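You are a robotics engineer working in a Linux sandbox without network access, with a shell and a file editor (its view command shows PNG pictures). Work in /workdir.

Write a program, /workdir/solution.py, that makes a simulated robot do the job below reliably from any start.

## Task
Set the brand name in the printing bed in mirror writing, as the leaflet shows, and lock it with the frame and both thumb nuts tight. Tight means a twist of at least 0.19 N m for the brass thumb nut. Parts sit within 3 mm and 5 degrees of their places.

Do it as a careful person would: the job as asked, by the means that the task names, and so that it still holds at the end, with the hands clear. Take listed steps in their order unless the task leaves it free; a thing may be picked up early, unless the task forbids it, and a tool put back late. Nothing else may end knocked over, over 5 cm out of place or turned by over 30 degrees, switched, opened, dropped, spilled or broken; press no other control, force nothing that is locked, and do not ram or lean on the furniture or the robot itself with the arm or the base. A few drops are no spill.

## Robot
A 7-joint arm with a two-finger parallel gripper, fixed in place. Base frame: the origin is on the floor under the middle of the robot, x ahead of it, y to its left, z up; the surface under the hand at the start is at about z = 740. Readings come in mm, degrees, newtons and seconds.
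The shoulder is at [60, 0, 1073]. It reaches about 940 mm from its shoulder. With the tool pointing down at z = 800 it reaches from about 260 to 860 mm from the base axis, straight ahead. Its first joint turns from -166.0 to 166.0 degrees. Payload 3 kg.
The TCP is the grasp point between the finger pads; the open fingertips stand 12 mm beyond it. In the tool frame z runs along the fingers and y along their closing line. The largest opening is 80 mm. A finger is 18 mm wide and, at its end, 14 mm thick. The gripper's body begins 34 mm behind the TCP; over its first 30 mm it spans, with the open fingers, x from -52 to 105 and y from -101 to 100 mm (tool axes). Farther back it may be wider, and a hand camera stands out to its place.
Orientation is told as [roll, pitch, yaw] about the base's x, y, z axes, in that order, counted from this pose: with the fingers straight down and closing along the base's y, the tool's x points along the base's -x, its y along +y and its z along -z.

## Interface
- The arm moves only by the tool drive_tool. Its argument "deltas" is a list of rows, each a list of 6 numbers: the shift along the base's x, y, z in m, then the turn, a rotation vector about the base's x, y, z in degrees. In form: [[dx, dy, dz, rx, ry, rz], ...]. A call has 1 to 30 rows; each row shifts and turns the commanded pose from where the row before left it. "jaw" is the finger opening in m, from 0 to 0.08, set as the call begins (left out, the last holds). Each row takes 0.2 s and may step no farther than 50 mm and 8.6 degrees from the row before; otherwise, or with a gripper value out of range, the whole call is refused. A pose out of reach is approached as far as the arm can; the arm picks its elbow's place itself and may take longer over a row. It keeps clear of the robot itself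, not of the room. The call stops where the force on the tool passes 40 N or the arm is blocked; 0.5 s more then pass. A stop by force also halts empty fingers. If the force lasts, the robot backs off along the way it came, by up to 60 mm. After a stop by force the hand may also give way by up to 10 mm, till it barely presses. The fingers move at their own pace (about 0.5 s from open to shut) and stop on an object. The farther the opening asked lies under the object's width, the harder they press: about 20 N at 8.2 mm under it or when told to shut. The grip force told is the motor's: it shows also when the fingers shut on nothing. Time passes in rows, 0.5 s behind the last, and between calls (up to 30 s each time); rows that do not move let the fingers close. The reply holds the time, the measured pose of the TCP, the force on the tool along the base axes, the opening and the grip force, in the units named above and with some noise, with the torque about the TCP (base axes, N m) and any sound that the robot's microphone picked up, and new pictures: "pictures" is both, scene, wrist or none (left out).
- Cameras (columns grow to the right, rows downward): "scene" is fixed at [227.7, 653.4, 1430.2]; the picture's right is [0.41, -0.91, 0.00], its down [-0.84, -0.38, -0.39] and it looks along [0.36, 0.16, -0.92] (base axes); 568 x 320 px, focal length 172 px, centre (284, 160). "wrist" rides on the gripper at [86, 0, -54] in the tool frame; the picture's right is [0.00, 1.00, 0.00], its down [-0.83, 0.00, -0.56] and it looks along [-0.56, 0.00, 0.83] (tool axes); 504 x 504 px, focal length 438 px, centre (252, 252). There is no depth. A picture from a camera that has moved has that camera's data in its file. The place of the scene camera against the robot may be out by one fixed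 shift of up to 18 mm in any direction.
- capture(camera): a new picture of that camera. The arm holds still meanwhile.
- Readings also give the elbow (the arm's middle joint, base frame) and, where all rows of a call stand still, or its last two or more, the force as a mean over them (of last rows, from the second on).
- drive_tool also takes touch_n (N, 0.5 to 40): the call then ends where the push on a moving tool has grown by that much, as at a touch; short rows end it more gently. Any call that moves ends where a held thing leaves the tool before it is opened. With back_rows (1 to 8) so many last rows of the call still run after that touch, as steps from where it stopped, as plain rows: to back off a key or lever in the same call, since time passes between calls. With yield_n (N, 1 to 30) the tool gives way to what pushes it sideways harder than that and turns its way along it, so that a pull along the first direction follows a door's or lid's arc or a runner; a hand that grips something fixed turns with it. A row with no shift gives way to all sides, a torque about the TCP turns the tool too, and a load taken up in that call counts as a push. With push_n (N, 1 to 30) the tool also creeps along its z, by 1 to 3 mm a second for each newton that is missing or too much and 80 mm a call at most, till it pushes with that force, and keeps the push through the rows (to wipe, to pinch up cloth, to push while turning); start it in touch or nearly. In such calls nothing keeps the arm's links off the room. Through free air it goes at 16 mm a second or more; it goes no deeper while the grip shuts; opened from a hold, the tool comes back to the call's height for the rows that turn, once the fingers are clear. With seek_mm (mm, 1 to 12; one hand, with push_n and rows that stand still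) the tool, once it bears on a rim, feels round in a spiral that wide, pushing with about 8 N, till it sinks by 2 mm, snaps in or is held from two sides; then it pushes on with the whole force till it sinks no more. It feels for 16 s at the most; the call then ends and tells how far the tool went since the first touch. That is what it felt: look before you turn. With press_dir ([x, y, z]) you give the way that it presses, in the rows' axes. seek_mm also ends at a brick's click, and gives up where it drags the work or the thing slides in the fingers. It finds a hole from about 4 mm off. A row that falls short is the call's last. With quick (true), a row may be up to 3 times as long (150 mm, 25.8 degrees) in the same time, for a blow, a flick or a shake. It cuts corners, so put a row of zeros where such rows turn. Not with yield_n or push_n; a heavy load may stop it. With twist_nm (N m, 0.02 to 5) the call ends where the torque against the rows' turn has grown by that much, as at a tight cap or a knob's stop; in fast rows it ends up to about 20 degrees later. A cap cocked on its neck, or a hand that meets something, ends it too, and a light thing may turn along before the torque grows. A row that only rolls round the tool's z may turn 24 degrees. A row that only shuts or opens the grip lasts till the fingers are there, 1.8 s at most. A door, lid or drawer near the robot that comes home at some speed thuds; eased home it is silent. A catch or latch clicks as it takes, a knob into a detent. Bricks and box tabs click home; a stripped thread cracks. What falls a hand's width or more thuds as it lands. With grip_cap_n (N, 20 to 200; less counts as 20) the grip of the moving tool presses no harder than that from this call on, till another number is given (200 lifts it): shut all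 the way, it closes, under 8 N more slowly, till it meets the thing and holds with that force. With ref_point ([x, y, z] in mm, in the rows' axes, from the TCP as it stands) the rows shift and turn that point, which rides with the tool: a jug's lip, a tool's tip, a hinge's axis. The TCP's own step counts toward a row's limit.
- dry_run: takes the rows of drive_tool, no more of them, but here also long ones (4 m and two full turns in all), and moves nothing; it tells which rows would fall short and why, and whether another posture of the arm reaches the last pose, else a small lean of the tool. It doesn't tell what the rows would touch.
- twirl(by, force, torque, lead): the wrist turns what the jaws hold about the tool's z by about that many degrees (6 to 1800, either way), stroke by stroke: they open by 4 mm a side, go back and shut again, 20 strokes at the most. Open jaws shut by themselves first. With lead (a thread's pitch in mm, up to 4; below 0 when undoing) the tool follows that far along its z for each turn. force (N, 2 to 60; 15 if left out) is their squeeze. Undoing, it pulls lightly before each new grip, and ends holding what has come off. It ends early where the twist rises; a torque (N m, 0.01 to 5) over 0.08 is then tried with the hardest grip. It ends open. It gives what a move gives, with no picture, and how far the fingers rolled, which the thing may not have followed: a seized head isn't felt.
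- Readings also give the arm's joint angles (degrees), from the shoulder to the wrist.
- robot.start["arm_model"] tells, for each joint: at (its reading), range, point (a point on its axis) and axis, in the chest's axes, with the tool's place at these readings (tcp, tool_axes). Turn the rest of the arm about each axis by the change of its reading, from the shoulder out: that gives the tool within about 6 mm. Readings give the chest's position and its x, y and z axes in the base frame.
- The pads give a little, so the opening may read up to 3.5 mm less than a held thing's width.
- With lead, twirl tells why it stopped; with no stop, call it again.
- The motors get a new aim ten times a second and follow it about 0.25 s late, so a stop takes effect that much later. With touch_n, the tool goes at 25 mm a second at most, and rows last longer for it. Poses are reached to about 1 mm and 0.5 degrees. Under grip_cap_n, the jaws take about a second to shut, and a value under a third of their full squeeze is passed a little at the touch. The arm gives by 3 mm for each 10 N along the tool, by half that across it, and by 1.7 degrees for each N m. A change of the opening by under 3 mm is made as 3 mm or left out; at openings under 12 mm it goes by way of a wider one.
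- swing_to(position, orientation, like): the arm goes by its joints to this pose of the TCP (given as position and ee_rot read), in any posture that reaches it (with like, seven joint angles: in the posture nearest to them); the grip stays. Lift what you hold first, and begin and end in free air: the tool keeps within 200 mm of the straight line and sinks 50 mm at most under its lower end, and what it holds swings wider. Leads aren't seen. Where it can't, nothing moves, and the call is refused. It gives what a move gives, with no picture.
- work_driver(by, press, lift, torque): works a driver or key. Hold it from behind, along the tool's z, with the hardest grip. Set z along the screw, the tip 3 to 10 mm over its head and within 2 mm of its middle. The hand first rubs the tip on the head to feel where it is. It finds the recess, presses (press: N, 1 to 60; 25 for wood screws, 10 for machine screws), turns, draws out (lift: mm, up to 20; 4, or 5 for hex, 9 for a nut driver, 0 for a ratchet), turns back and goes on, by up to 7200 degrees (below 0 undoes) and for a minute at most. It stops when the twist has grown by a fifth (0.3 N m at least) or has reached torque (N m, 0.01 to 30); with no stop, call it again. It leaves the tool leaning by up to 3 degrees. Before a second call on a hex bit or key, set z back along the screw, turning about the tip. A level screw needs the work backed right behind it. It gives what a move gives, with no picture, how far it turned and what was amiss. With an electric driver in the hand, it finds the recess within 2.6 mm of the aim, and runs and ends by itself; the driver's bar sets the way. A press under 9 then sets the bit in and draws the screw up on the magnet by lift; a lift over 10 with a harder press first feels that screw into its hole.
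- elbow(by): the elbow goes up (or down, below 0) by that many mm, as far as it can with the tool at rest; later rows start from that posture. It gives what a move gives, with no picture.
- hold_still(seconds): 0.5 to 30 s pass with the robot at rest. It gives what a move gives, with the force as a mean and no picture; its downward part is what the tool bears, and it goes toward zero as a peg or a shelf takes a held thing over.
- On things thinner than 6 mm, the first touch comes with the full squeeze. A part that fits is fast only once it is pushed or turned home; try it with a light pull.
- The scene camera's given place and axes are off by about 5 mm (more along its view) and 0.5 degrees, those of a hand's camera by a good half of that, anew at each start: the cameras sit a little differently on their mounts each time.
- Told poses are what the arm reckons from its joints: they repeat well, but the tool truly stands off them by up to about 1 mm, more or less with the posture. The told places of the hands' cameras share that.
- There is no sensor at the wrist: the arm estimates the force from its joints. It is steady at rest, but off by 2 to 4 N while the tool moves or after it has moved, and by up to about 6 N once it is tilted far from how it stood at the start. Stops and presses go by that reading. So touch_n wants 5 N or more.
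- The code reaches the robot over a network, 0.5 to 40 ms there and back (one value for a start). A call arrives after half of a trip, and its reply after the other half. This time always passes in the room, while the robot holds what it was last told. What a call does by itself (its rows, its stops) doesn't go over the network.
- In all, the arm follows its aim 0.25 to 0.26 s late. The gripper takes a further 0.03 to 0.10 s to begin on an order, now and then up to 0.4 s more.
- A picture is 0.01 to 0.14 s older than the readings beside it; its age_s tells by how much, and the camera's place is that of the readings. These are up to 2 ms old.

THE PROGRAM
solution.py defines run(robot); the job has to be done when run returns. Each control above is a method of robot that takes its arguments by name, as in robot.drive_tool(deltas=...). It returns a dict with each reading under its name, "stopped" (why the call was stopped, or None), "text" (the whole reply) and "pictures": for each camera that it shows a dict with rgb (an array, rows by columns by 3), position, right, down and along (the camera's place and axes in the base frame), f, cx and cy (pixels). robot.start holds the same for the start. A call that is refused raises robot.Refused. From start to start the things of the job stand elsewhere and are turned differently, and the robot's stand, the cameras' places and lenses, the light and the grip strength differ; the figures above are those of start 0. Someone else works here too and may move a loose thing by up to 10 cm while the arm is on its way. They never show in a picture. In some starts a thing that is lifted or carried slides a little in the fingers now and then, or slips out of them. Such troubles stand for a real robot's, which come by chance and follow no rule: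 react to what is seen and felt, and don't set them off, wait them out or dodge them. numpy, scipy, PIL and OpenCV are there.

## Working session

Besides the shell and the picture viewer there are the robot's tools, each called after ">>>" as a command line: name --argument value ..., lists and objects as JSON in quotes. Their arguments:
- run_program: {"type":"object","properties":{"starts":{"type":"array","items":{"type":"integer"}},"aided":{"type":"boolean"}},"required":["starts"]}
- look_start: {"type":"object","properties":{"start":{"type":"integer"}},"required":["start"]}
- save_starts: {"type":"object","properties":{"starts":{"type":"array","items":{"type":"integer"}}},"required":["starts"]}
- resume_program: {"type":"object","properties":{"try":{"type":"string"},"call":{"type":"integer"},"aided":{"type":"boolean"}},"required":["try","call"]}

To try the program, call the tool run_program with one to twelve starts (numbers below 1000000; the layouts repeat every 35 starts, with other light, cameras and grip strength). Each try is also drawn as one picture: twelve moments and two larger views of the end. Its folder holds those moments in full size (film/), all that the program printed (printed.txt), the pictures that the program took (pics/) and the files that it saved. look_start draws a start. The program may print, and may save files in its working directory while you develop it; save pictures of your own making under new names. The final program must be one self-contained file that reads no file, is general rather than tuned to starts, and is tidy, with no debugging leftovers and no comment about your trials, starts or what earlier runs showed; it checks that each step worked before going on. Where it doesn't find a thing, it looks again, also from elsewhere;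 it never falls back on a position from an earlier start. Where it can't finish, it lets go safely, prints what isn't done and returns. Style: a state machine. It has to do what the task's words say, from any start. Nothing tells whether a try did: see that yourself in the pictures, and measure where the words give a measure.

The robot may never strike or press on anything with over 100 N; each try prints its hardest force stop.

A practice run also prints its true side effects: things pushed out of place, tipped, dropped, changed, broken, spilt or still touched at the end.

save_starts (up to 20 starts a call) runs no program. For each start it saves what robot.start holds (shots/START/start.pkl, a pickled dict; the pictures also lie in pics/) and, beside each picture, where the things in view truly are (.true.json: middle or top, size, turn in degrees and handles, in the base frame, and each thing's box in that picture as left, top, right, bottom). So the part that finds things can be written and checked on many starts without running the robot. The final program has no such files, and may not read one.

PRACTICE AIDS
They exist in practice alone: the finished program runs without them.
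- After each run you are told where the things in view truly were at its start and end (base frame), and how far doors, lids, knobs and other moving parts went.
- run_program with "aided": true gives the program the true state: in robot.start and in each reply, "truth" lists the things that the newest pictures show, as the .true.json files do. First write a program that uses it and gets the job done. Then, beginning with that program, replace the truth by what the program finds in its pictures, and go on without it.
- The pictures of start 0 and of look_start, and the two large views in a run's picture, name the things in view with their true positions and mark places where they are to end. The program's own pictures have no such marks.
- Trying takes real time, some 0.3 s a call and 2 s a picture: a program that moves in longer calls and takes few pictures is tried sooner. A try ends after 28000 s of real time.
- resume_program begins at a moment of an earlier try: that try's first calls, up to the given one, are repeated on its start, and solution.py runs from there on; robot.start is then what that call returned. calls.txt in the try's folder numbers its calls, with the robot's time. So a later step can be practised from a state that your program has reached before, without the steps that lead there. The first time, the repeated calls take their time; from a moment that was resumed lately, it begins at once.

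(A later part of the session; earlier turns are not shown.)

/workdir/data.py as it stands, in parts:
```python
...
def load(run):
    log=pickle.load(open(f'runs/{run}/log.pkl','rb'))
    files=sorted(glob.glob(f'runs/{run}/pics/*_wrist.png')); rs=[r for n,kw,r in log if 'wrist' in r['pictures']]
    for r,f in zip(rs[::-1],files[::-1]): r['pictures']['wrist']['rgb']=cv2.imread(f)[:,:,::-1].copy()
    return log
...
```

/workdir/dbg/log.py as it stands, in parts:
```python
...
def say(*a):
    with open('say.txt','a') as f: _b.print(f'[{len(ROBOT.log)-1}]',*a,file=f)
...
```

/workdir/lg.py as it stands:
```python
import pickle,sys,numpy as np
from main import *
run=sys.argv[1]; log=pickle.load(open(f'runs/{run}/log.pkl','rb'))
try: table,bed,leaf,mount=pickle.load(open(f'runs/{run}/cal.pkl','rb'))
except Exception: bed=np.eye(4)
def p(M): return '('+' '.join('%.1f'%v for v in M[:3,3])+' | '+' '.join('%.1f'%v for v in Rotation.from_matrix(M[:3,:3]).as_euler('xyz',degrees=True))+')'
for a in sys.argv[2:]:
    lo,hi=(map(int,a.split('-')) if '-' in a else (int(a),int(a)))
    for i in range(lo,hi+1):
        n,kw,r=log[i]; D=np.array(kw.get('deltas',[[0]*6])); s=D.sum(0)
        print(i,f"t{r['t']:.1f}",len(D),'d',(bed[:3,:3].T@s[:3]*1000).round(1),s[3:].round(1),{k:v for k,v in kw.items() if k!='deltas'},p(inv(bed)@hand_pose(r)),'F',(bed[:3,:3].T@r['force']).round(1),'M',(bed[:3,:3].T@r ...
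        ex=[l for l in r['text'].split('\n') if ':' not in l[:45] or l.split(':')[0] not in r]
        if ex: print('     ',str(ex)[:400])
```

View /workdir/v/a.png

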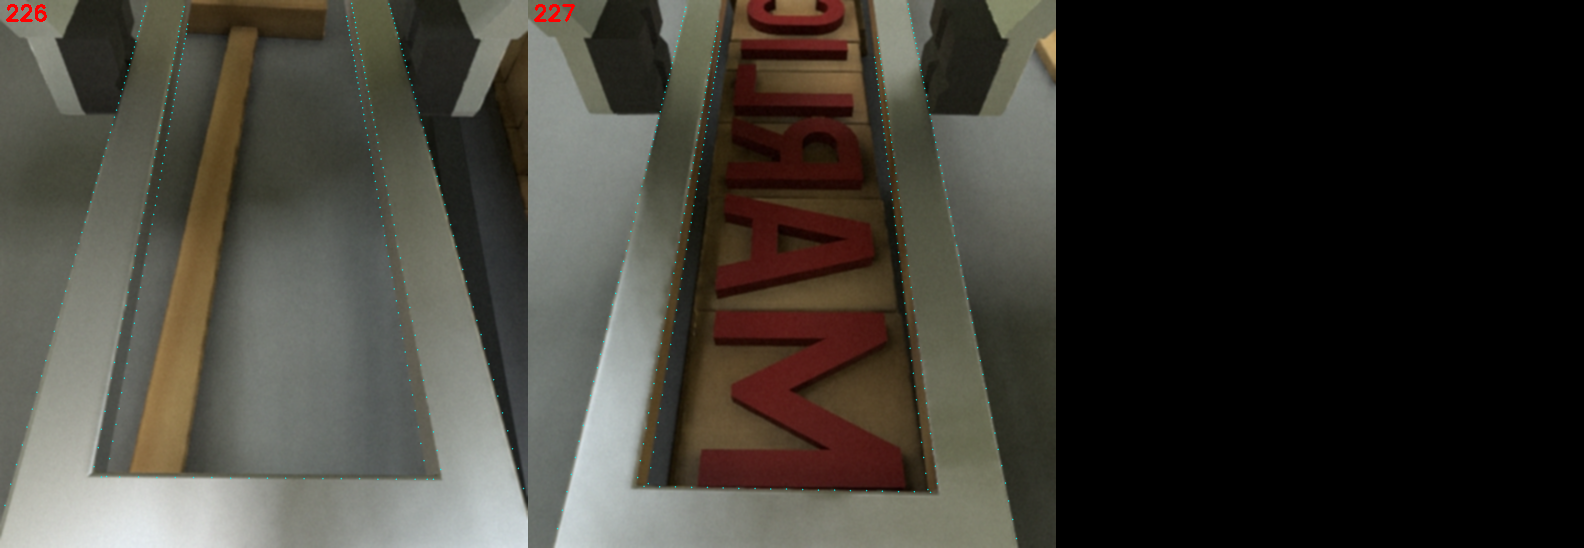

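```bash
cd /workdir
echo == 22; sed -n '/TIGHTEN/,$p' runs/022_start22/say.txt | grep -v "stroke False" | cut -c1-170 | head -60; echo == 32; sed -n '/LOCATE I/,/LOCATE C/p' runs/022_start32/say.txt | cut -c1-200
```

```text
== 22
[193] TIGHTEN first nut t=424
[340] INSPECT first nut t=614
[341]     seated first nut ok (-0.1 -0.1 0.1 | 0.0 0.0 0.0) m1.00
[341] TIGHTEN first nut t=621
[490] INSPECT first nut t=815
[491]     seated first nut ok (-0.1 -0.1 0.1 | 0.0 0.0 -0.0) m1.00
[491] TIGHTEN first nut t=822
[514]     stroke True [24.1, 24.1, 24.4, 23.8, 23.8] [0.15, 0.27, 0.15, 0.01, 0.28] [2.0, -1.6, 2.7] [483.3, 441.0, 783.5] 33.0
[522]     stroke True [24.1, 24.1, 24.4, 23.8, 23.8] [0.03, 0.07, 0.26, -0.01, 0.24] [1.6, -2.6, 0.6] [483.0, 440.9, 783.3] 32.6
[530]     stroke True [24.1, 24.1, 24.4, 23.8, 23.8] [0.21, 0.16, 0.05, 0.08, 0.38] [1.5, -6.1, -1.2] [483.5, 440.8, 783.3] 33.1
[569]     twist 0.11 0.20 0.04 0.19 0.33 0.28 0.16 0.07 0.04 0.15 0.40 0.11 32.5
[572] INSPECT first nut t=914
[573]     seated first nut ok (-0.1 -0.1 0.1 | 0.0 0.0 -0.0) m0.99
[573] LOCATE second nut t=919
[574]     at (-256.1 84.7 0.1 | 0.0 0.0 46.8) grasp (-0.2 -0.9 15.9 | 0.0 -7.5 75.0) (25.0, 37.0, 0, False) cost 28 TRUE ([-257.4, 84.1, 6.2], 130, 0) ([128.7, 0.0, 33.2]
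[574] PICK second nut t=922
[579]     width 23.8 force 33.1 [-0.2, -2.6, 0.0]
[579] SHIFT second nut t=932
[581]     stop: touch [258.0, 737.2, 757.0] [1.5, -2.8, 0.9] 23.8 
[584]     to (-240.0 40.0 0.1 | 0.0 0.0 20.0) TRUE ([-241.1, 40.0, 6.2], 119, 0) ([128.7, 0.0, 33.2], -146, 0)
[584] INSPECT second nut t=942
[585] LOCATE second nut t=946
[586]     at (-240.0 40.4 0.1 | 0.0 0.0 46.8) grasp (0.0 0.0 14.0 | 0.0 0.0 80.0) (25.0, 37.0, 0, True) cost 0 TRUE ([-241.4, 40.0, 6.2], 119, 0) ([128.5, -0.0, 33.2], -1
[586] PICK second nut t=949
[591]     held (0.1 0.5 -13.6 | 0.2 -0.1 -90.0) change (0.3 0.5 0.1 | -0.1 -0.1 -0.0) m0.92 s1.00
[591]     width 24.1 force 33.3 [1.4, -1.6, -0.6]
[591] SET second nut t=959
[592]     held (0.3 0.5 -13.8 | 0.2 -0.2 -90.0) change (0.2 0.0 -0.2 | -0.1 -0.0 0.0) m0.90 s1.00
[592]     bed change (0.1 0.8 0.1 | 0.0 0.0 -0.0) m0.94 s0.24
[602]     stop: touch [304.9, 630.4, 787.4] [-0.3, -2.9, -0.5] 23.8 
[602] TIGHTEN second nut t=971
[749] INSPECT second nut t=1159
[751]     seated second nut ok (0.0 -0.2 0.2 | 0.0 0.0 0.0) m0.90
[751] TIGHTEN second nut t=1167
[900] INSPECT second nut t=1362
[902]     seated second nut ok (-0.0 -0.2 0.1 | 0.0 0.0 -0.0) m0.93
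[902] TIGHTEN second nut t=1370
[1021]     stroke True [23.8, 23.8, 24.4, 23.8, 24.1] [0.13, 0.18, 0.21, -0.07, 0.16] [-0.8, 2.9, 0.7] [302.3, 629.8, 783.0] 33.3
[1037]     stroke True [23.8, 23.8, 24.4, 23.8, 24.1] [0.26, 0.15, 0.14, 0.08, 0.29] [-1.1, 0.0, 1.7] [301.1, 629.4, 783.4] 32.9
[1045]     stroke True [23.8, 23.8, 24.4, 23.8, 23.8] [0.12, 0.13, 0.22, 0.22, 0.28] [-1.8, 1.3, 0.4] [301.5, 629.9, 783.4] 32.8
[1084]     twist 0.36 0.12 0.05 0.04 -0.02 0.26 0.27 0.30 0.22 0.23 -0.03 0.15 32.8
[1087] INSPECT second nut t=1599
[1088]     seated second nut ok (0.0 -0.2 0.2 | 0.0 0.0 -0.0) m0.93
[1088] WITHDRAW second nut t=1605
== 32
[123] LOCATE I t=278
[124]     at (101.7 -74.9 -0.0 | 0.0 0.0 145.6) grasp (-5.2 0.0 27.0 | 0.0 0.0 0.0) (36.0, 48.0, 0, True) cost 5 TRUE ([101.4, -75.2, 15.8], 145, 0)
[124] PICK I t=280
[129]     held (5.9 0.1 -27.7 | 0.1 0.3 -0.2) change (1.2 0.1 -0.1 | 0.1 0.3 -0.2) m0.60 s0.88
[129]     width 35.1 force 42.0 [1.4, 0.5, 0.1]
[129] SET I t=291
[130]     held (5.4 0.1 -30.0 | -0.1 0.4 -0.1) change (-0.5 0.0 -2.3 | -0.2 0.1 0.1) m0.64 s1.00
[130]     bed change (-0.5 0.1 0.1 | 0.0 0.0 0.0) m0.68 s0.50
[133]     stop: touch [387.1, 543.9, 792.8] [0.7, 1.0, 1.9] 35.0 
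[133]     jiggle
[135]     stop: touch [387.2, 544.3, 792.8] [0.6, 0.1, 3.4] 35.0 
[135]     jiggle
[137]     stop: touch [386.7, 544.7, 792.9] [-0.3, -0.5, 3.9] 35.0 
[137]     jiggle
[139]     stop: touch [386.9, 544.2, 792.6] [1.6, 0.4, 3.7] 35.0 
[139]   !! Setback the part 'I' didn't go into its seat
[139] RECOVER I t=312
[141] SET I t=315
[142]     held (5.5 -0.0 -30.1 | -0.2 0.5 -0.0) change (0.1 -0.1 -0.1 | -0.0 0.0 0.0) m0.65 s1.00
[142]     bed change (-0.5 0.0 0.1 | 0.0 0.0 0.0) m0.67 s0.50
[146]     stop: touch [387.2, 543.7, 792.9] [0.1, 0.5, 1.8] 35.0 
[146]     jiggle
[148]     stop: touch [387.0, 544.2, 792.8] [-0.2, 0.3, 3.2] 35.0 
[148]     jiggle
[150]     stop: touch [387.2, 544.0, 792.7] [-1.1, 0.7, 4.2] 35.0 
[150]     jiggle
[152]     stop: touch [386.9, 544.4, 792.6] [-0.5, 0.6, 2.6] 35.0 
[152]   !! Setback the part 'I' didn't go into its seat
[152] RECOVER I t=337
[154] SHIFT I t=340
[156]     stop: touch [341.9, 446.5, 770.3] [-0.4, 0.3, 2.8] 35.0 
[159]     to (20.0 -100.0 0.0 | 0.0 0.0 -180.0) TRUE ([21.5, -99.8, 15.8], 180, 0)
[159] INSPECT I t=350
[160] LOCATE I t=354
[161]     at (21.7 -100.0 0.0 | 0.0 0.0 -179.9) grasp (5.2 -0.0 27.0 | 0.0 0.0 -0.0) (36.0, 48.0, 0, True) cost 1 TRUE ([21.7, -99.8, 15.8], 180, 0)
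[161] PICK I t=357
[166]     held (-5.4 -0.0 -25.8 | -0.0 -0.9 0.2) change (-0.3 -0.0 0.6 | -0.0 -0.8 0.2) m0.70 s1.00
[166]     width 35.1 force 42.2 [0.4, 0.8, 0.8]
[166] SET I t=368
[167]     held (-5.6 -0.0 -25.7 | -0.1 -0.8 0.2) change (-0.1 -0.0 0.1 | -0.0 0.1 -0.1) m0.70 s1.00
[167]     bed change (-0.3 0.0 0.0 | 0.0 0.0 -0.1) m0.58 s0.50
[171]     stop: touch [379.0, 552.2, 778.6] [0.2, -0.4, 1.9] 35.1 
[174] INSPECT I t=380
[175]     seated I ok (0.0 0.2 -0.0 | 0.0 0.0 -0.3) m1.00
[175] LOCATE C t=384
```

```bash
cd /workdir; for a in "30 M A" "9 R L" "34 M A" "32 M A" "19 A R" "27 A R"; do set -- $a; echo == $1; sed -n "/LOCATE $2/,/LOCATE $3/p" runs/022_start$1/say.txt | cut -c1-220 | head -24; done; echo; python3 lg.py 022_start27 322-326 | cut -c1-200; python3 lg.py 022_start33 352-356 | cut -c1-200
```

```text
== 30
[23] LOCATE M t=61
[24]     at (-283.8 -38.8 -0.1 | 0.0 0.0 -114.6) grasp (0.0 0.0 27.0 | 0.0 0.0 180.0) (36.0, 48.0, 0, True) cost 1 TRUE ([-284.2, -39.8, 15.4], -114, 0)
[24] PICK M t=70
[27]     stop: touch [98.5, 710.5, 781.6] [1.6, -0.2, 0.6] 47.9 
[27]   !! Setback the hand met something over the part 'M'
[27] RECOVER M t=78
[30] SEARCH M t=83
[34]     at (-336.5 -10.7 -0.1 | 0.0 0.0 -114.3) TRUE ([-336.6, -11.6, 15.4], -114, 0)
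[34] INSPECT M t=102
[35] LOCATE M t=106
[36]     at (-336.2 -9.7 -0.1 | 0.0 0.0 -114.1) grasp (0.0 3.1 21.6 | 0.0 -15.0 -90.0) (30.0, 42.0, 0, False) cost 24 TRUE ([-336.2, -10.9, 15.4], -114, 0)
[36] PICK M t=109
[41]     width 29.7 force 31.5 [0.3, 1.9, -1.5]
[41] SHIFT M t=119
[43]     stop: touch [86.0, 689.4, 762.5] [0.2, 0.7, 2.1] 29.7 
[46]     to (-280.0 -60.0 0.0 | 0.0 0.0 -100.0) TRUE ([-279.6, -60.4, 15.4], -100, 0)
[46] INSPECT M t=130
[47] LOCATE M t=134
[48]     at (-279.8 -60.0 -0.1 | 0.0 0.0 -99.5) grasp (0.0 0.0 27.0 | 0.0 0.0 180.0) (36.0, 48.0, 0, True) cost 1 TRUE ([-279.8, -61.3, 15.4], -100, 0)
[48] PICK M t=137
[53]     held (0.6 -0.3 -26.1 | -0.1 0.2 180.0) change (0.7 -0.3 0.2 | 0.1 -0.2 -0.0) m0.61 s1.00
[53]     width 35.3 force 31.0 [0.2, 0.8, -1.8]
[53] SET M t=149
[54]     held (0.4 -0.1 -25.8 | -0.3 0.3 -179.8) change (-0.3 0.0 0.2 | 0.2 -0.1 0.2) m0.61 s1.00
== 9
[68] LOCATE R t=161
[69]     at (267.8 56.0 -0.1 | 0.0 0.0 72.0) grasp (-0.1 0.0 27.0 | 0.0 0.0 0.0) (36.0, 48.0, 0, True) cost 15 TRUE ([266.9, 55.2, 15.3], 72, 0)
[69] PICK R t=164
[73]   !! Setback the part 'R' wasn't gripped
[73] RECOVER R t=173
[76] SEARCH R t=179
[80]     at (202.1 25.0 -0.0 | 0.0 0.0 76.4) TRUE ([201.9, 25.2, 15.3], 76, 0)
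[80] INSPECT R t=197
[81] LOCATE R t=202
[82]     at (202.8 25.5 -0.1 | 0.0 0.0 75.9) grasp (-0.1 0.0 27.0 | 0.0 0.0 0.0) (36.0, 48.0, 0, True) cost 4 TRUE ([202.0, 25.0, 15.3], 76, 0)
[82] PICK R t=205
[87]     held (0.2 -0.2 -25.9 | -0.0 -0.5 0.1) change (0.2 -0.2 0.3 | -0.0 -0.6 0.1) m0.69 s1.00
[87]     width 35.5 force 23.2 [0.7, -0.5, -2.0]
[87] SET R t=216
[88]     held (-0.0 -0.2 -25.8 | -0.0 -0.5 0.1) change (-0.2 0.0 0.1 | 0.0 -0.0 -0.0) m0.68 s1.00
[88]     bed change (0.5 -0.4 0.0 | 0.0 0.0 0.1) m0.62 s0.53
[91]     stop: touch [323.7, 557.8, 779.2] [-0.1, 0.1, -0.3] 35.5 
[94] INSPECT R t=227
[95]     seated R ok (-0.4 0.1 -0.0 | 0.0 0.0 0.0) m1.00
[95] LOCATE L t=232
== 34
[24] LOCATE M t=64
[25]     at (-222.6 -104.1 -0.1 | 0.0 0.0 -79.3) grasp (0.0 0.0 27.0 | 0.0 0.0 180.0) (36.0, 48.0, 0, True) cost 0 TRUE ([-222.4, -105.1, 15.7], -79, 0)
[25] PICK M t=74
[30]     stop: stopped in row 5: the held thing left the tool; the commanded pose is now the measured one [57.6, 513.6, 823.8] [-0.2, -0.2, 1.6] 0.0 
[30]   !! Setback the part 'M' wasn't lifted
[30] RECOVER M t=84
[33] SEARCH M t=86
[37]     at (-223.3 -103.8 -0.1 | 0.0 0.0 -79.3) TRUE ([-223.1, -103.0, 15.7], -80, 0)
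[37] INSPECT M t=104
[38] LOCATE M t=108
[39]     at (-223.2 -102.5 -0.1 | 0.0 0.0 -79.6) grasp (0.0 0.0 27.0 | 0.0 0.0 180.0) (36.0, 48.0, 0, True) cost 0 TRUE ([-223.1, -102.7, 15.7], -80, 0)
[39] PICK M t=112
[43]   !! Setback the part 'M' wasn't gripped
[43] RECOVER M t=120
[46] SEARCH M t=126
[50]     at (-268.3 -176.5 -0.0 | 0.0 0.0 -79.3) TRUE ([-268.4, -176.2, 15.7], -79, 0)
[50] INSPECT M t=144
[51] LOCATE M t=148
[52]     at (-269.1 -176.4 -0.1 | 0.0 0.0 -79.0) grasp (0.0 0.0 27.0 | 0.0 0.0 180.0) (36.0, 48.0, 0, True) cost 0 TRUE ([-268.6, -176.3, 15.7], -79, 0)
[52] PICK M t=152
[57]     held (0.6 -0.3 -26.7 | -0.0 0.5 -179.9) change (0.2 -0.3 0.3 | 0.0 -0.4 0.1) m0.56 s0.78
[57]     width 35.2 force 32.5 [-0.3, -0.1, -1.2]
[57] SET M t=162
[58]     held (0.4 -0.2 -26.4 | -0.1 0.6 -179.8) change (-0.3 0.0 0.3 | 0.1 -0.1 0.1) m0.53 s0.77
== 32
[23] LOCATE M t=62
[24]     at (-269.5 -70.1 -0.1 | 0.0 0.0 166.5) grasp (0.0 0.0 27.0 | 0.0 0.0 0.0) (36.0, 48.0, 0, True) cost 4 TRUE ([-268.8, -70.6, 15.8], 167, 0)
[24] PICK M t=70
[29]     stop: stopped in row 5: the held thing left the tool; the commanded pose is now the measured one [154.0, 677.0, 823.1] [0.1, -1.6, 1.2] 0.0 
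[29]   !! Setback the part 'M' wasn't lifted
[29] RECOVER M t=80
[32] SEARCH M t=83
[36]     silhouette 4 like 0.59 tilt 89
[36]     at (-308.6 -76.4 14.9 | 61.1 -88.8 -66.7) grasp (11.1 -0.0 25.6 | 0.0 -67.5 180.0) (36.0, 48.0, 0, False) cost 55 TRUE ([-324.0, -74.7, 14.8], 31, 90)
[36] PICK M t=102
[41]     width 35.3 force 42.0 [-0.5, 1.2, 1.8]
[41] SHIFT M t=120
[43]     stop: touch [135.6, 710.5, 776.3] [0.7, -0.4, 1.6] 35.3 
[46]     to (-300.0 -60.0 0.0 | 0.0 0.0 -0.0) TRUE ([-297.1, -59.2, 15.8], -179, 0)
[46] INSPECT M t=132
[47] LOCATE M t=136
[48]     at (-298.3 -59.1 -0.1 | 0.0 0.0 -178.3) grasp (0.0 0.0 27.0 | 0.0 0.0 0.0) (36.0, 48.0, 0, True) cost 5 TRUE ([-297.4, -59.0, 15.8], -179, 0)
[48] PICK M t=140
[53]     held (0.8 -0.0 -25.9 | -0.2 -0.6 0.2) change (0.0 0.1 0.7 | -0.2 -0.5 0.2) m0.57 s0.77
[53]     width 35.1 force 42.4 [1.5, 0.4, 1.9]
[53] SET M t=151
[54]     held (0.5 -0.1 -28.5 | -0.2 -0.5 0.0) change (-0.3 -0.1 -2.6 | 0.1 0.2 -0.1) m0.60 s0.87
[54]     bed change (0.6 -0.5 0.0 | 0.0 0.0 0.1) m0.63 s0.42
[61]     stop: touch [447.8, 482.2, 781.0] [-0.2, 0.7, 1.9] 35.0 
== 19
[54] LOCATE A t=143
[55]     at (-222.1 -90.4 -0.0 | 0.0 0.0 -105.7) grasp (0.0 0.0 27.0 | 0.0 0.0 180.0) (36.0, 48.0, 0, True) cost 1 TRUE ([-222.2, -91.1, 15.6], -106, 0)
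[55] PICK A t=146
[56]   !! Setback the part 'A' isn't where it was
[56] RECOVER A t=150
[59] SEARCH A t=152
[63]     at (-237.2 -159.6 0.0 | 0.0 0.0 -106.0) TRUE ([-237.3, -160.1, 15.6], -106, 0)
[63] INSPECT A t=171
[64] LOCATE A t=175
[65]     at (-237.4 -159.3 -0.0 | 0.0 0.0 -106.1) grasp (0.0 0.0 27.0 | 0.0 0.0 180.0) (36.0, 48.0, 0, True) cost 1 TRUE ([-237.1, -160.1, 15.7], -106, 0)
[65] PICK A t=178
[70]     held (0.7 -0.2 -26.6 | 0.1 0.5 179.7) change (0.2 -0.1 0.0 | -0.1 -0.6 -0.3) m0.59 s0.94
[70]     width 35.5 force 21.8 [0.3, -2.0, -2.6]
[70] SET A t=190
[71]     held (0.5 0.0 -26.3 | -0.3 0.8 180.0) change (-0.3 0.0 0.3 | 0.4 -0.3 0.3) m0.56 s0.94
[71]     bed change (-0.3 -0.2 0.0 | 0.0 0.0 -0.0) m0.70 s0.29
[74]     stop: touch [658.7, 152.9, 778.9] [0.8, 0.2, -0.3] 35.5 
[77] INSPECT A t=202
[78]     seated A ok (0.7 0.7 -0.0 | 0.0 0.0 0.2) m0.96
[78] LOCATE R t=206
== 27
[44] LOCATE A t=101
[45]     at (-84.6 -99.1 -0.1 | 0.0 0.0 82.9) grasp (0.0 0.0 27.0 | 0.0 0.0 180.0) (36.0, 48.0, 0, True) cost 1 TRUE ([-84.3, -99.0, 15.8], 83, 0)
[45] PICK A t=103
[46]   !! Setback the part 'A' isn't where it was
[46] RECOVER A t=109
[49] SEARCH A t=112
[53]     at (-12.1 -83.6 -0.0 | 0.0 0.0 82.6) TRUE ([-11.3, -82.9, 15.8], 83, 0)
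[53] INSPECT A t=133
[54] LOCATE A t=136
[55]     at (-12.0 -82.7 -0.1 | 0.0 0.0 83.0) grasp (0.0 0.0 27.0 | 0.0 0.0 180.0) (36.0, 48.0, 0, True) cost 2 TRUE ([-11.6, -83.1, 15.8], 83, 0)
[55] PICK A t=139
[60]     held (0.5 -0.3 -26.8 | 0.1 0.7 179.9) change (-0.3 -0.3 0.2 | -0.1 -0.8 -0.1) m0.60 s1.00
[60]     width 35.1 force 36.7 [0.7, -0.4, -0.6]
[60] SET A t=153
[61]     held (0.4 -0.2 -26.6 | -0.0 0.9 -179.9) change (-0.2 0.0 0.1 | 0.2 -0.2 0.1) m0.58 s1.00
[61]     bed change (-0.7 0.2 0.0 | 0.0 0.0 -0.0) m0.76 s0.34
[64]     stop: touch [707.9, 152.9, 779.0] [1.1, -0.6, -0.1] 35.1 
[67] INSPECT A t=164
[68]     seated A ok (0.6 0.2 -0.0 | 0.0 0.0 -0.0) m0.96
[68] LOCATE R t=169

322 t730.6 1 d [0. 0. 0.] [0. 0. 0.] {'jaw': 0.0} (-60.8 -118.5 12.3 | -0.0 0.5 90.2) F [ 1.3  0.5 -0.5] M [ 0.06 -0.19 -0.06] w 53.3  
323 t731.9 4 d [ 0.   0.  57.7] [-0.  0. -0.] {} (-59.9 -119.2 69.6 | -0.3 0.5 90.1) F [-0.4  0.8 -3.3] M [ 0.07 -0.35  0.01] w 53.3  
324 t734.6 5 d [ -0.4 -19.7  -0.1] [ 0.2 -0.5 -0.2] {} (-60.6 -138.2 69.7 | 0.3 0.0 90.1) F [ 0.5  0.6 -3. ] M [-0.15 -0.31  0.07] w 53.3  
325 t738.3 16 d [ -0.1  -0.2 -63. ] [-0.2  0.  -0.1] {'touch_n': 7.0} (-60.8 -138.6 12.4 | 0.3 0.0 90.0) F [ 0.9  0.8 -1.1] M [-0.01 -0.22 -0.08] w 53.3 STOP 
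326 t739.2 1 d [0. 0. 0.] [0. 0. 0.] {'jaw': 0.0658} (-60.7 -138.6 12.5 | 0.3 0.0 90.0) F [-0.1  0.8 -0.6] M [ 0.05 -0.09 -0.03] w 66.2  
352 t652.2 11 d [  11.7   36.8 -125.7] [  0.8  -2.2 -39.6] {'jaw': 0.037, 'pictures': 'wrist'} (202.9 11.8 82.7 | 0.0 7.8 45.2) F [-1.6 -1.3  1.2] M [ 0.03 -0.17  0.15] w 36.7  
353 t653.0 1 d [ -0.8  -1.4 -10.1] [ 0.  -0.1 -0.1] {} (202.9 10.0 72.3 | 0.2 7.4 44.6) F [-1.6 -1.4  1.5] M [ 0.11 -0.21  0.22] w 36.7  
354 t656.7 15 d [ -5.8  -5.3 -59.4] [-0.1  0.1  0.2] {'touch_n': 7.0} (197.5 5.2 13.6 | -0.1 7.3 45.0) F [-0.8  0.3  2.5] M [-0.06  0.02  0.15] w 36.7 STOP 
355 t657.7 1 d [0. 0. 0.] [0. 0. 0.] {'jaw': 0.0} (197.5 5.2 13.6 | -0.1 7.3 45.0) F [-1.3 -0.1  2.7] M [-0.02 -0.05  0.11] w 24.6  
356 t659.0 4 d [ 0.  0. 57.] [0. 0. 0.] {} (196.9 5.1 70.8 | -0.1 7.3 45.0) F [-0.6 -0.5 -0.2] M [-0.05 -0.13  0.04] w 24.6  
```

```bash
cd /workdir; cat > t_st.py <<'EOF'
import pickle,sys,re,numpy as np
for r in sys.argv[1:]:
    log=pickle.load(open(f'runs/{r}/log.pkl','rb')); out=[]; print('==',r)
    for l in open(f'runs/{r}/say.txt'):
        m=re.match(r'\[(\d+)\] +stroke (\w+)',l)
        if m:
            i=int(m[1]); w=[log[k][2]['grip_width'] for k in range(i-4,i+1)]; t=log[i][2]['moment'][2]-log[i+1][2]['moment'][2]
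            out.append('%s%.1f/%.1f/%+.2f'%('*' if m[2]=='True' else '',np.ptp(w[2:]),np.ptp(w),t))
        if 'INSPECT' in l and out: print('  ',log[i][2]['grip_force'],' '.join(out)); out=[]
EOF
python3 t_st.py 022_start{0,4,6,9,19,22,30,32,33,34}
```

```text
== 022_start0
   20.0 0.0/0.0/+0.09 0.0/0.0/+0.09 0.0/0.0/-0.01 0.0/0.0/-0.04 0.0/0.0/-0.01 0.0/0.0/+0.00 0.0/0.0/-0.02 0.0/0.2/-0.01 0.0/0.2/+0.11 *0.7/0.9/+0.41 0.3/0.3/-0.05 *0.5/0.5/+0.03 *0.5/0.5/+0.31 *0.7/0.7/+0.13
   20.0 0.0/0.0/+0.12 0.0/0.2/-0.08 0.0/0.0/-0.03 0.0/0.0/+0.00 0.0/0.0/-0.04 0.0/0.3/+0.00 0.0/0.0/+0.00 0.0/0.0/-0.02 0.0/0.0/-0.06 *0.5/0.5/+0.31 *0.7/0.9/+0.17 *0.7/0.9/+0.05
== 022_start4
   28.6 0.0/0.0/-0.02 0.0/0.0/+0.04 0.0/0.0/+0.06 0.0/0.3/-0.03 0.0/0.3/+0.00 0.0/0.3/-0.11 0.0/0.3/+0.05 0.0/0.3/-0.03 0.0/0.3/+0.06 *0.6/0.6/+0.12 *0.6/0.6/+0.07 0.3/0.3/+0.03 0.3/0.3/+0.13 0.3/0.3/+0.21 0.3/0.3/+0.15 0.3/0.3/+0.14 *0.6/0.6/+0.09
   27.5 0.0/0.0/-0.02 0.0/0.0/-0.08 0.0/0.0/-0.03 0.0/0.3/+0.11 0.0/0.0/+0.01 0.0/0.3/-0.02 0.0/0.0/+0.00 0.0/0.0/-0.01 0.0/0.0/-0.06 0.3/0.3/+0.18 *0.6/0.6/+0.08 *0.6/0.6/+0.06 0.3/0.3/+0.19 0.3/0.3/+0.14 0.3/0.3/+0.12 0.3/0.3/+0.18 0.3/0.3/+0.18 0.3/0.3/+0.13
   27.7 *0.6/0.6/+0.10 0.3/0.3/+0.12 0.3/0.3/+0.15 *0.6/0.6/+0.12 0.3/0.3/+0.13 0.3/0.3/+0.04 0.3/0.3/+0.15 0.3/0.3/+0.08 0.3/0.3/+0.21 *0.6/0.6/+0.07
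== 022_start6
   26.2 0.0/0.0/+0.03 0.0/0.0/+0.01 0.0/0.0/-0.16 0.0/0.2/+0.07 0.0/0.0/+0.04 0.0/0.2/+0.03 *0.4/0.4/+0.00 0.0/0.0/-0.02 0.0/0.0/-0.04 0.0/0.0/-0.03 *0.4/0.4/+0.00 *0.4/0.4/+0.01
   27.0 0.0/0.0/+0.01 0.0/0.2/-0.04 0.0/0.2/-0.03 0.0/0.0/-0.01 0.0/0.3/+0.09 0.0/0.2/+0.05 0.0/0.0/+0.08 0.0/0.0/-0.02 0.0/0.0/+0.04 *0.4/0.4/+0.20 *0.4/0.4/+0.28 *0.4/0.4/+0.01
== 022_start9
   23.1 0.3/0.4/+0.05 0.0/0.0/-0.02 0.0/0.0/+0.05 0.0/0.1/-0.02 0.0/0.0/+0.02 0.0/0.2/+0.00 0.0/0.1/+0.05 0.0/0.3/-0.02 0.0/0.3/-0.02 *0.5/0.5/+0.16 *0.6/0.6/+0.13 *0.6/0.6/+0.19 *0.5/0.5/+0.15
   23.2 0.0/0.3/-0.03 0.0/0.0/-0.05 0.0/0.0/+0.01 0.1/0.1/-0.07 0.0/0.0/-0.04 0.0/0.3/+0.01 0.0/0.0/+0.00 0.0/0.1/+0.03 0.0/0.4/+0.08 *0.5/0.5/+0.10 *0.4/0.4/+0.06 0.3/0.5/+0.06 0.3/0.5/+0.03 0.3/0.6/+0.08 0.3/0.6/+0.10 0.2/0.5/+0.18 0.2/0.4/+0.04 *0.5/0.6/+0.14
== 022_start19
   21.9 0.2/0.2/+0.09 0.0/0.1/-0.02 0.0/0.0/-0.07 0.0/0.3/-0.01 0.2/0.2/-0.03 0.0/0.3/+0.00 0.0/0.5/+0.02 0.0/0.2/+0.01 0.0/0.0/-0.03 *0.6/0.6/+0.19 *0.4/0.4/+0.07 *0.4/0.6/+0.17
   21.6 0.0/0.0/-0.05 0.0/0.3/+0.01 0.0/0.2/+0.04 0.0/0.0/-0.08 0.1/0.1/+0.03 0.0/0.2/-0.03 0.0/0.0/-0.02 0.0/0.0/-0.02 0.0/0.0/+0.03 *0.6/0.6/+0.09 *0.4/0.4/+0.21 *0.6/0.6/+0.13
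== 022_start22
   33.5 0.0/0.0/-0.02 0.0/0.0/+0.12 0.0/0.3/-0.04 0.0/0.0/+0.12 0.0/0.0/+0.08 0.0/0.0/-0.12 0.0/0.0/+0.06 0.0/0.0/-0.02 0.0/0.0/+0.03 0.0/0.3/+0.15 0.3/0.3/+0.01 0.3/0.3/+0.06 0.3/0.3/-0.08 0.3/0.3/+0.10 0.3/0.3/+0.07 0.3/0.3/+0.07 0.3/0.3/+0.15 0.3/0.3/+0.13
   33.1 0.3/0.3/+0.16 0.3/0.3/+0.20 0.3/0.3/+0.09 0.3/0.3/+0.25 0.3/0.3/+0.32 0.3/0.3/+0.12 0.3/0.3/+0.19 0.3/0.3/+0.21 0.3/0.3/+0.18 0.3/0.3/+0.08 0.3/0.3/+0.32 0.3/0.3/+0.11 0.3/0.3/+0.28 0.3/0.3/+0.09 0.3/0.3/+0.29 0.3/0.3/+0.35 0.3/0.3/+0.32 0.3/0.3/+0.21
   33.1 0.3/0.3/+0.23 0.3/0.3/+0.13 *0.6/0.6/+0.23 *0.6/0.6/+0.33 *0.6/0.6/+0.39
   32.4 0.0/0.3/-0.12 0.0/0.0/-0.02 0.0/0.0/-0.09 0.0/0.3/+0.01 0.0/0.0/-0.09 0.0/0.3/+0.01 0.0/0.0/-0.16 0.0/0.0/-0.05 0.0/0.0/-0.18 0.3/0.3/-0.08 0.3/0.3/+0.00 0.3/0.3/+0.03 0.3/0.3/+0.02 0.3/0.3/+0.01 0.3/0.3/+0.04 0.3/0.3/-0.06 0.3/0.3/+0.25 0.3/0.3/+0.10
   32.9 0.3/0.3/+0.05 0.3/0.3/+0.07 0.3/0.3/+0.33 0.3/0.3/+0.13 0.3/0.3/+0.13 0.3/0.3/+0.19 0.3/0.3/+0.00 0.3/0.3/+0.05 0.3/0.3/+0.00 0.3/0.3/+0.21 0.3/0.3/+0.12 0.3/0.3/+0.14 0.3/0.3/+0.21 0.3/0.3/+0.16 0.3/0.3/+0.21 0.3/0.3/+0.28 0.3/0.3/+0.15 0.3/0.3/+0.29
   32.8 0.3/0.3/+0.19 0.3/0.3/+0.26 0.3/0.3/+0.18 0.3/0.3/+0.33 0.3/0.3/+0.30 0.3/0.3/+0.16 0.3/0.3/+0.24 0.3/0.3/+0.30 0.3/0.3/+0.28 0.3/0.3/+0.32 0.3/0.3/+0.27 0.3/0.3/+0.21 0.3/0.3/+0.29 0.3/0.3/+0.10 *0.6/0.6/+0.15 0.3/0.3/+0.14 *0.6/0.6/+0.22 *0.6/0.6/+0.31
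== 022_start30
   31.5 0.0/0.0/-0.01 0.3/0.3/-0.08 0.0/0.0/-0.03 0.0/0.0/-0.03 0.0/0.0/-0.03 0.0/0.0/+0.02 0.0/0.0/-0.06 0.0/0.0/-0.10 0.0/0.0/-0.02 *0.6/0.6/+0.24 0.3/0.3/+0.27 0.3/0.3/+0.24 0.3/0.3/+0.26 0.3/0.3/+0.26 0.3/0.3/+0.28 0.3/0.3/+0.31 *0.6/0.6/+0.32 *0.6/0.6/+0.25
   30.7 0.0/0.0/-0.03 0.0/0.0/-0.02 0.0/0.0/-0.03 0.0/0.0/-0.03 0.0/0.0/+0.01 0.0/0.0/+0.00 0.0/0.0/+0.04 0.0/0.0/+0.00 0.0/0.0/-0.02 *0.6/0.6/+0.27 0.3/0.3/+0.39 *0.6/0.6/+0.25 *0.6/0.6/+0.37
== 022_start32
   23.3 0.0/0.0/+0.10 0.0/0.0/-0.02 0.0/0.4/-0.03 0.0/0.2/+0.10 0.0/0.0/+0.03 0.1/0.1/-0.08 0.0/0.1/+0.02 0.0/0.5/+0.00 0.0/0.0/-0.05 0.3/0.3/+0.06 *0.6/0.6/+0.00 *0.6/0.6/+0.04 *0.6/0.6/+0.01
   23.1 0.0/0.0/+0.05 0.0/0.0/-0.02 0.0/0.0/+0.02 0.0/0.0/+0.08 0.1/0.3/+0.02 0.0/0.1/+0.01 0.0/0.1/+0.11 0.0/0.0/-0.10 0.0/0.0/+0.10 *0.4/0.5/+0.29 *0.5/0.5/+0.13 *0.5/0.5/+0.22
== 022_start33
   23.3 0.0/0.4/-0.02 0.0/0.0/-0.02 0.0/0.0/+0.01 0.0/0.4/-0.02 0.0/0.8/+0.06 0.0/0.0/+0.00 0.0/0.0/-0.02 0.0/0.0/-0.01 0.0/0.0/+0.02 *0.8/0.8/+0.18 *0.4/0.4/+0.10 *0.8/0.8/+0.12
   22.6 0.0/0.0/+0.04 0.0/0.0/-0.07 0.0/0.0/-0.04 0.0/0.0/-0.01 0.0/0.0/-0.08 0.0/0.4/-0.06 0.0/0.0/-0.04 0.0/0.0/+0.03 0.0/0.0/-0.07 *0.8/0.8/+0.06 *0.8/0.8/-0.01 *0.8/0.8/+0.14
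== 022_start34
   31.7 0.0/0.2/+0.03
   32.3 0.0/0.0/+0.01 0.0/0.0/-0.03 0.0/0.0/-0.01 0.0/0.2/+0.00 0.0/0.0/+0.00 0.0/0.0/-0.02 0.0/0.0/+0.03 0.0/0.0/-0.04 0.0/0.0/+0.00 *0.4/0.4/+0.35 *0.4/0.4/+0.08 *0.4/0.4/+0.21
   32.1 0.0/0.0/-0.04 0.0/0.0/+0.06 0.0/0.0/-0.01 0.0/0.2/-0.01 0.0/0.0/+0.02 0.0/0.0/+0.00 0.0/0.2/-0.01 0.0/0.0/-0.01 0.0/0.0/-0.02 0.2/0.2/+0.18 *0.4/0.4/+0.22 *0.4/0.4/+0.22 *0.4/0.4/+0.22
```

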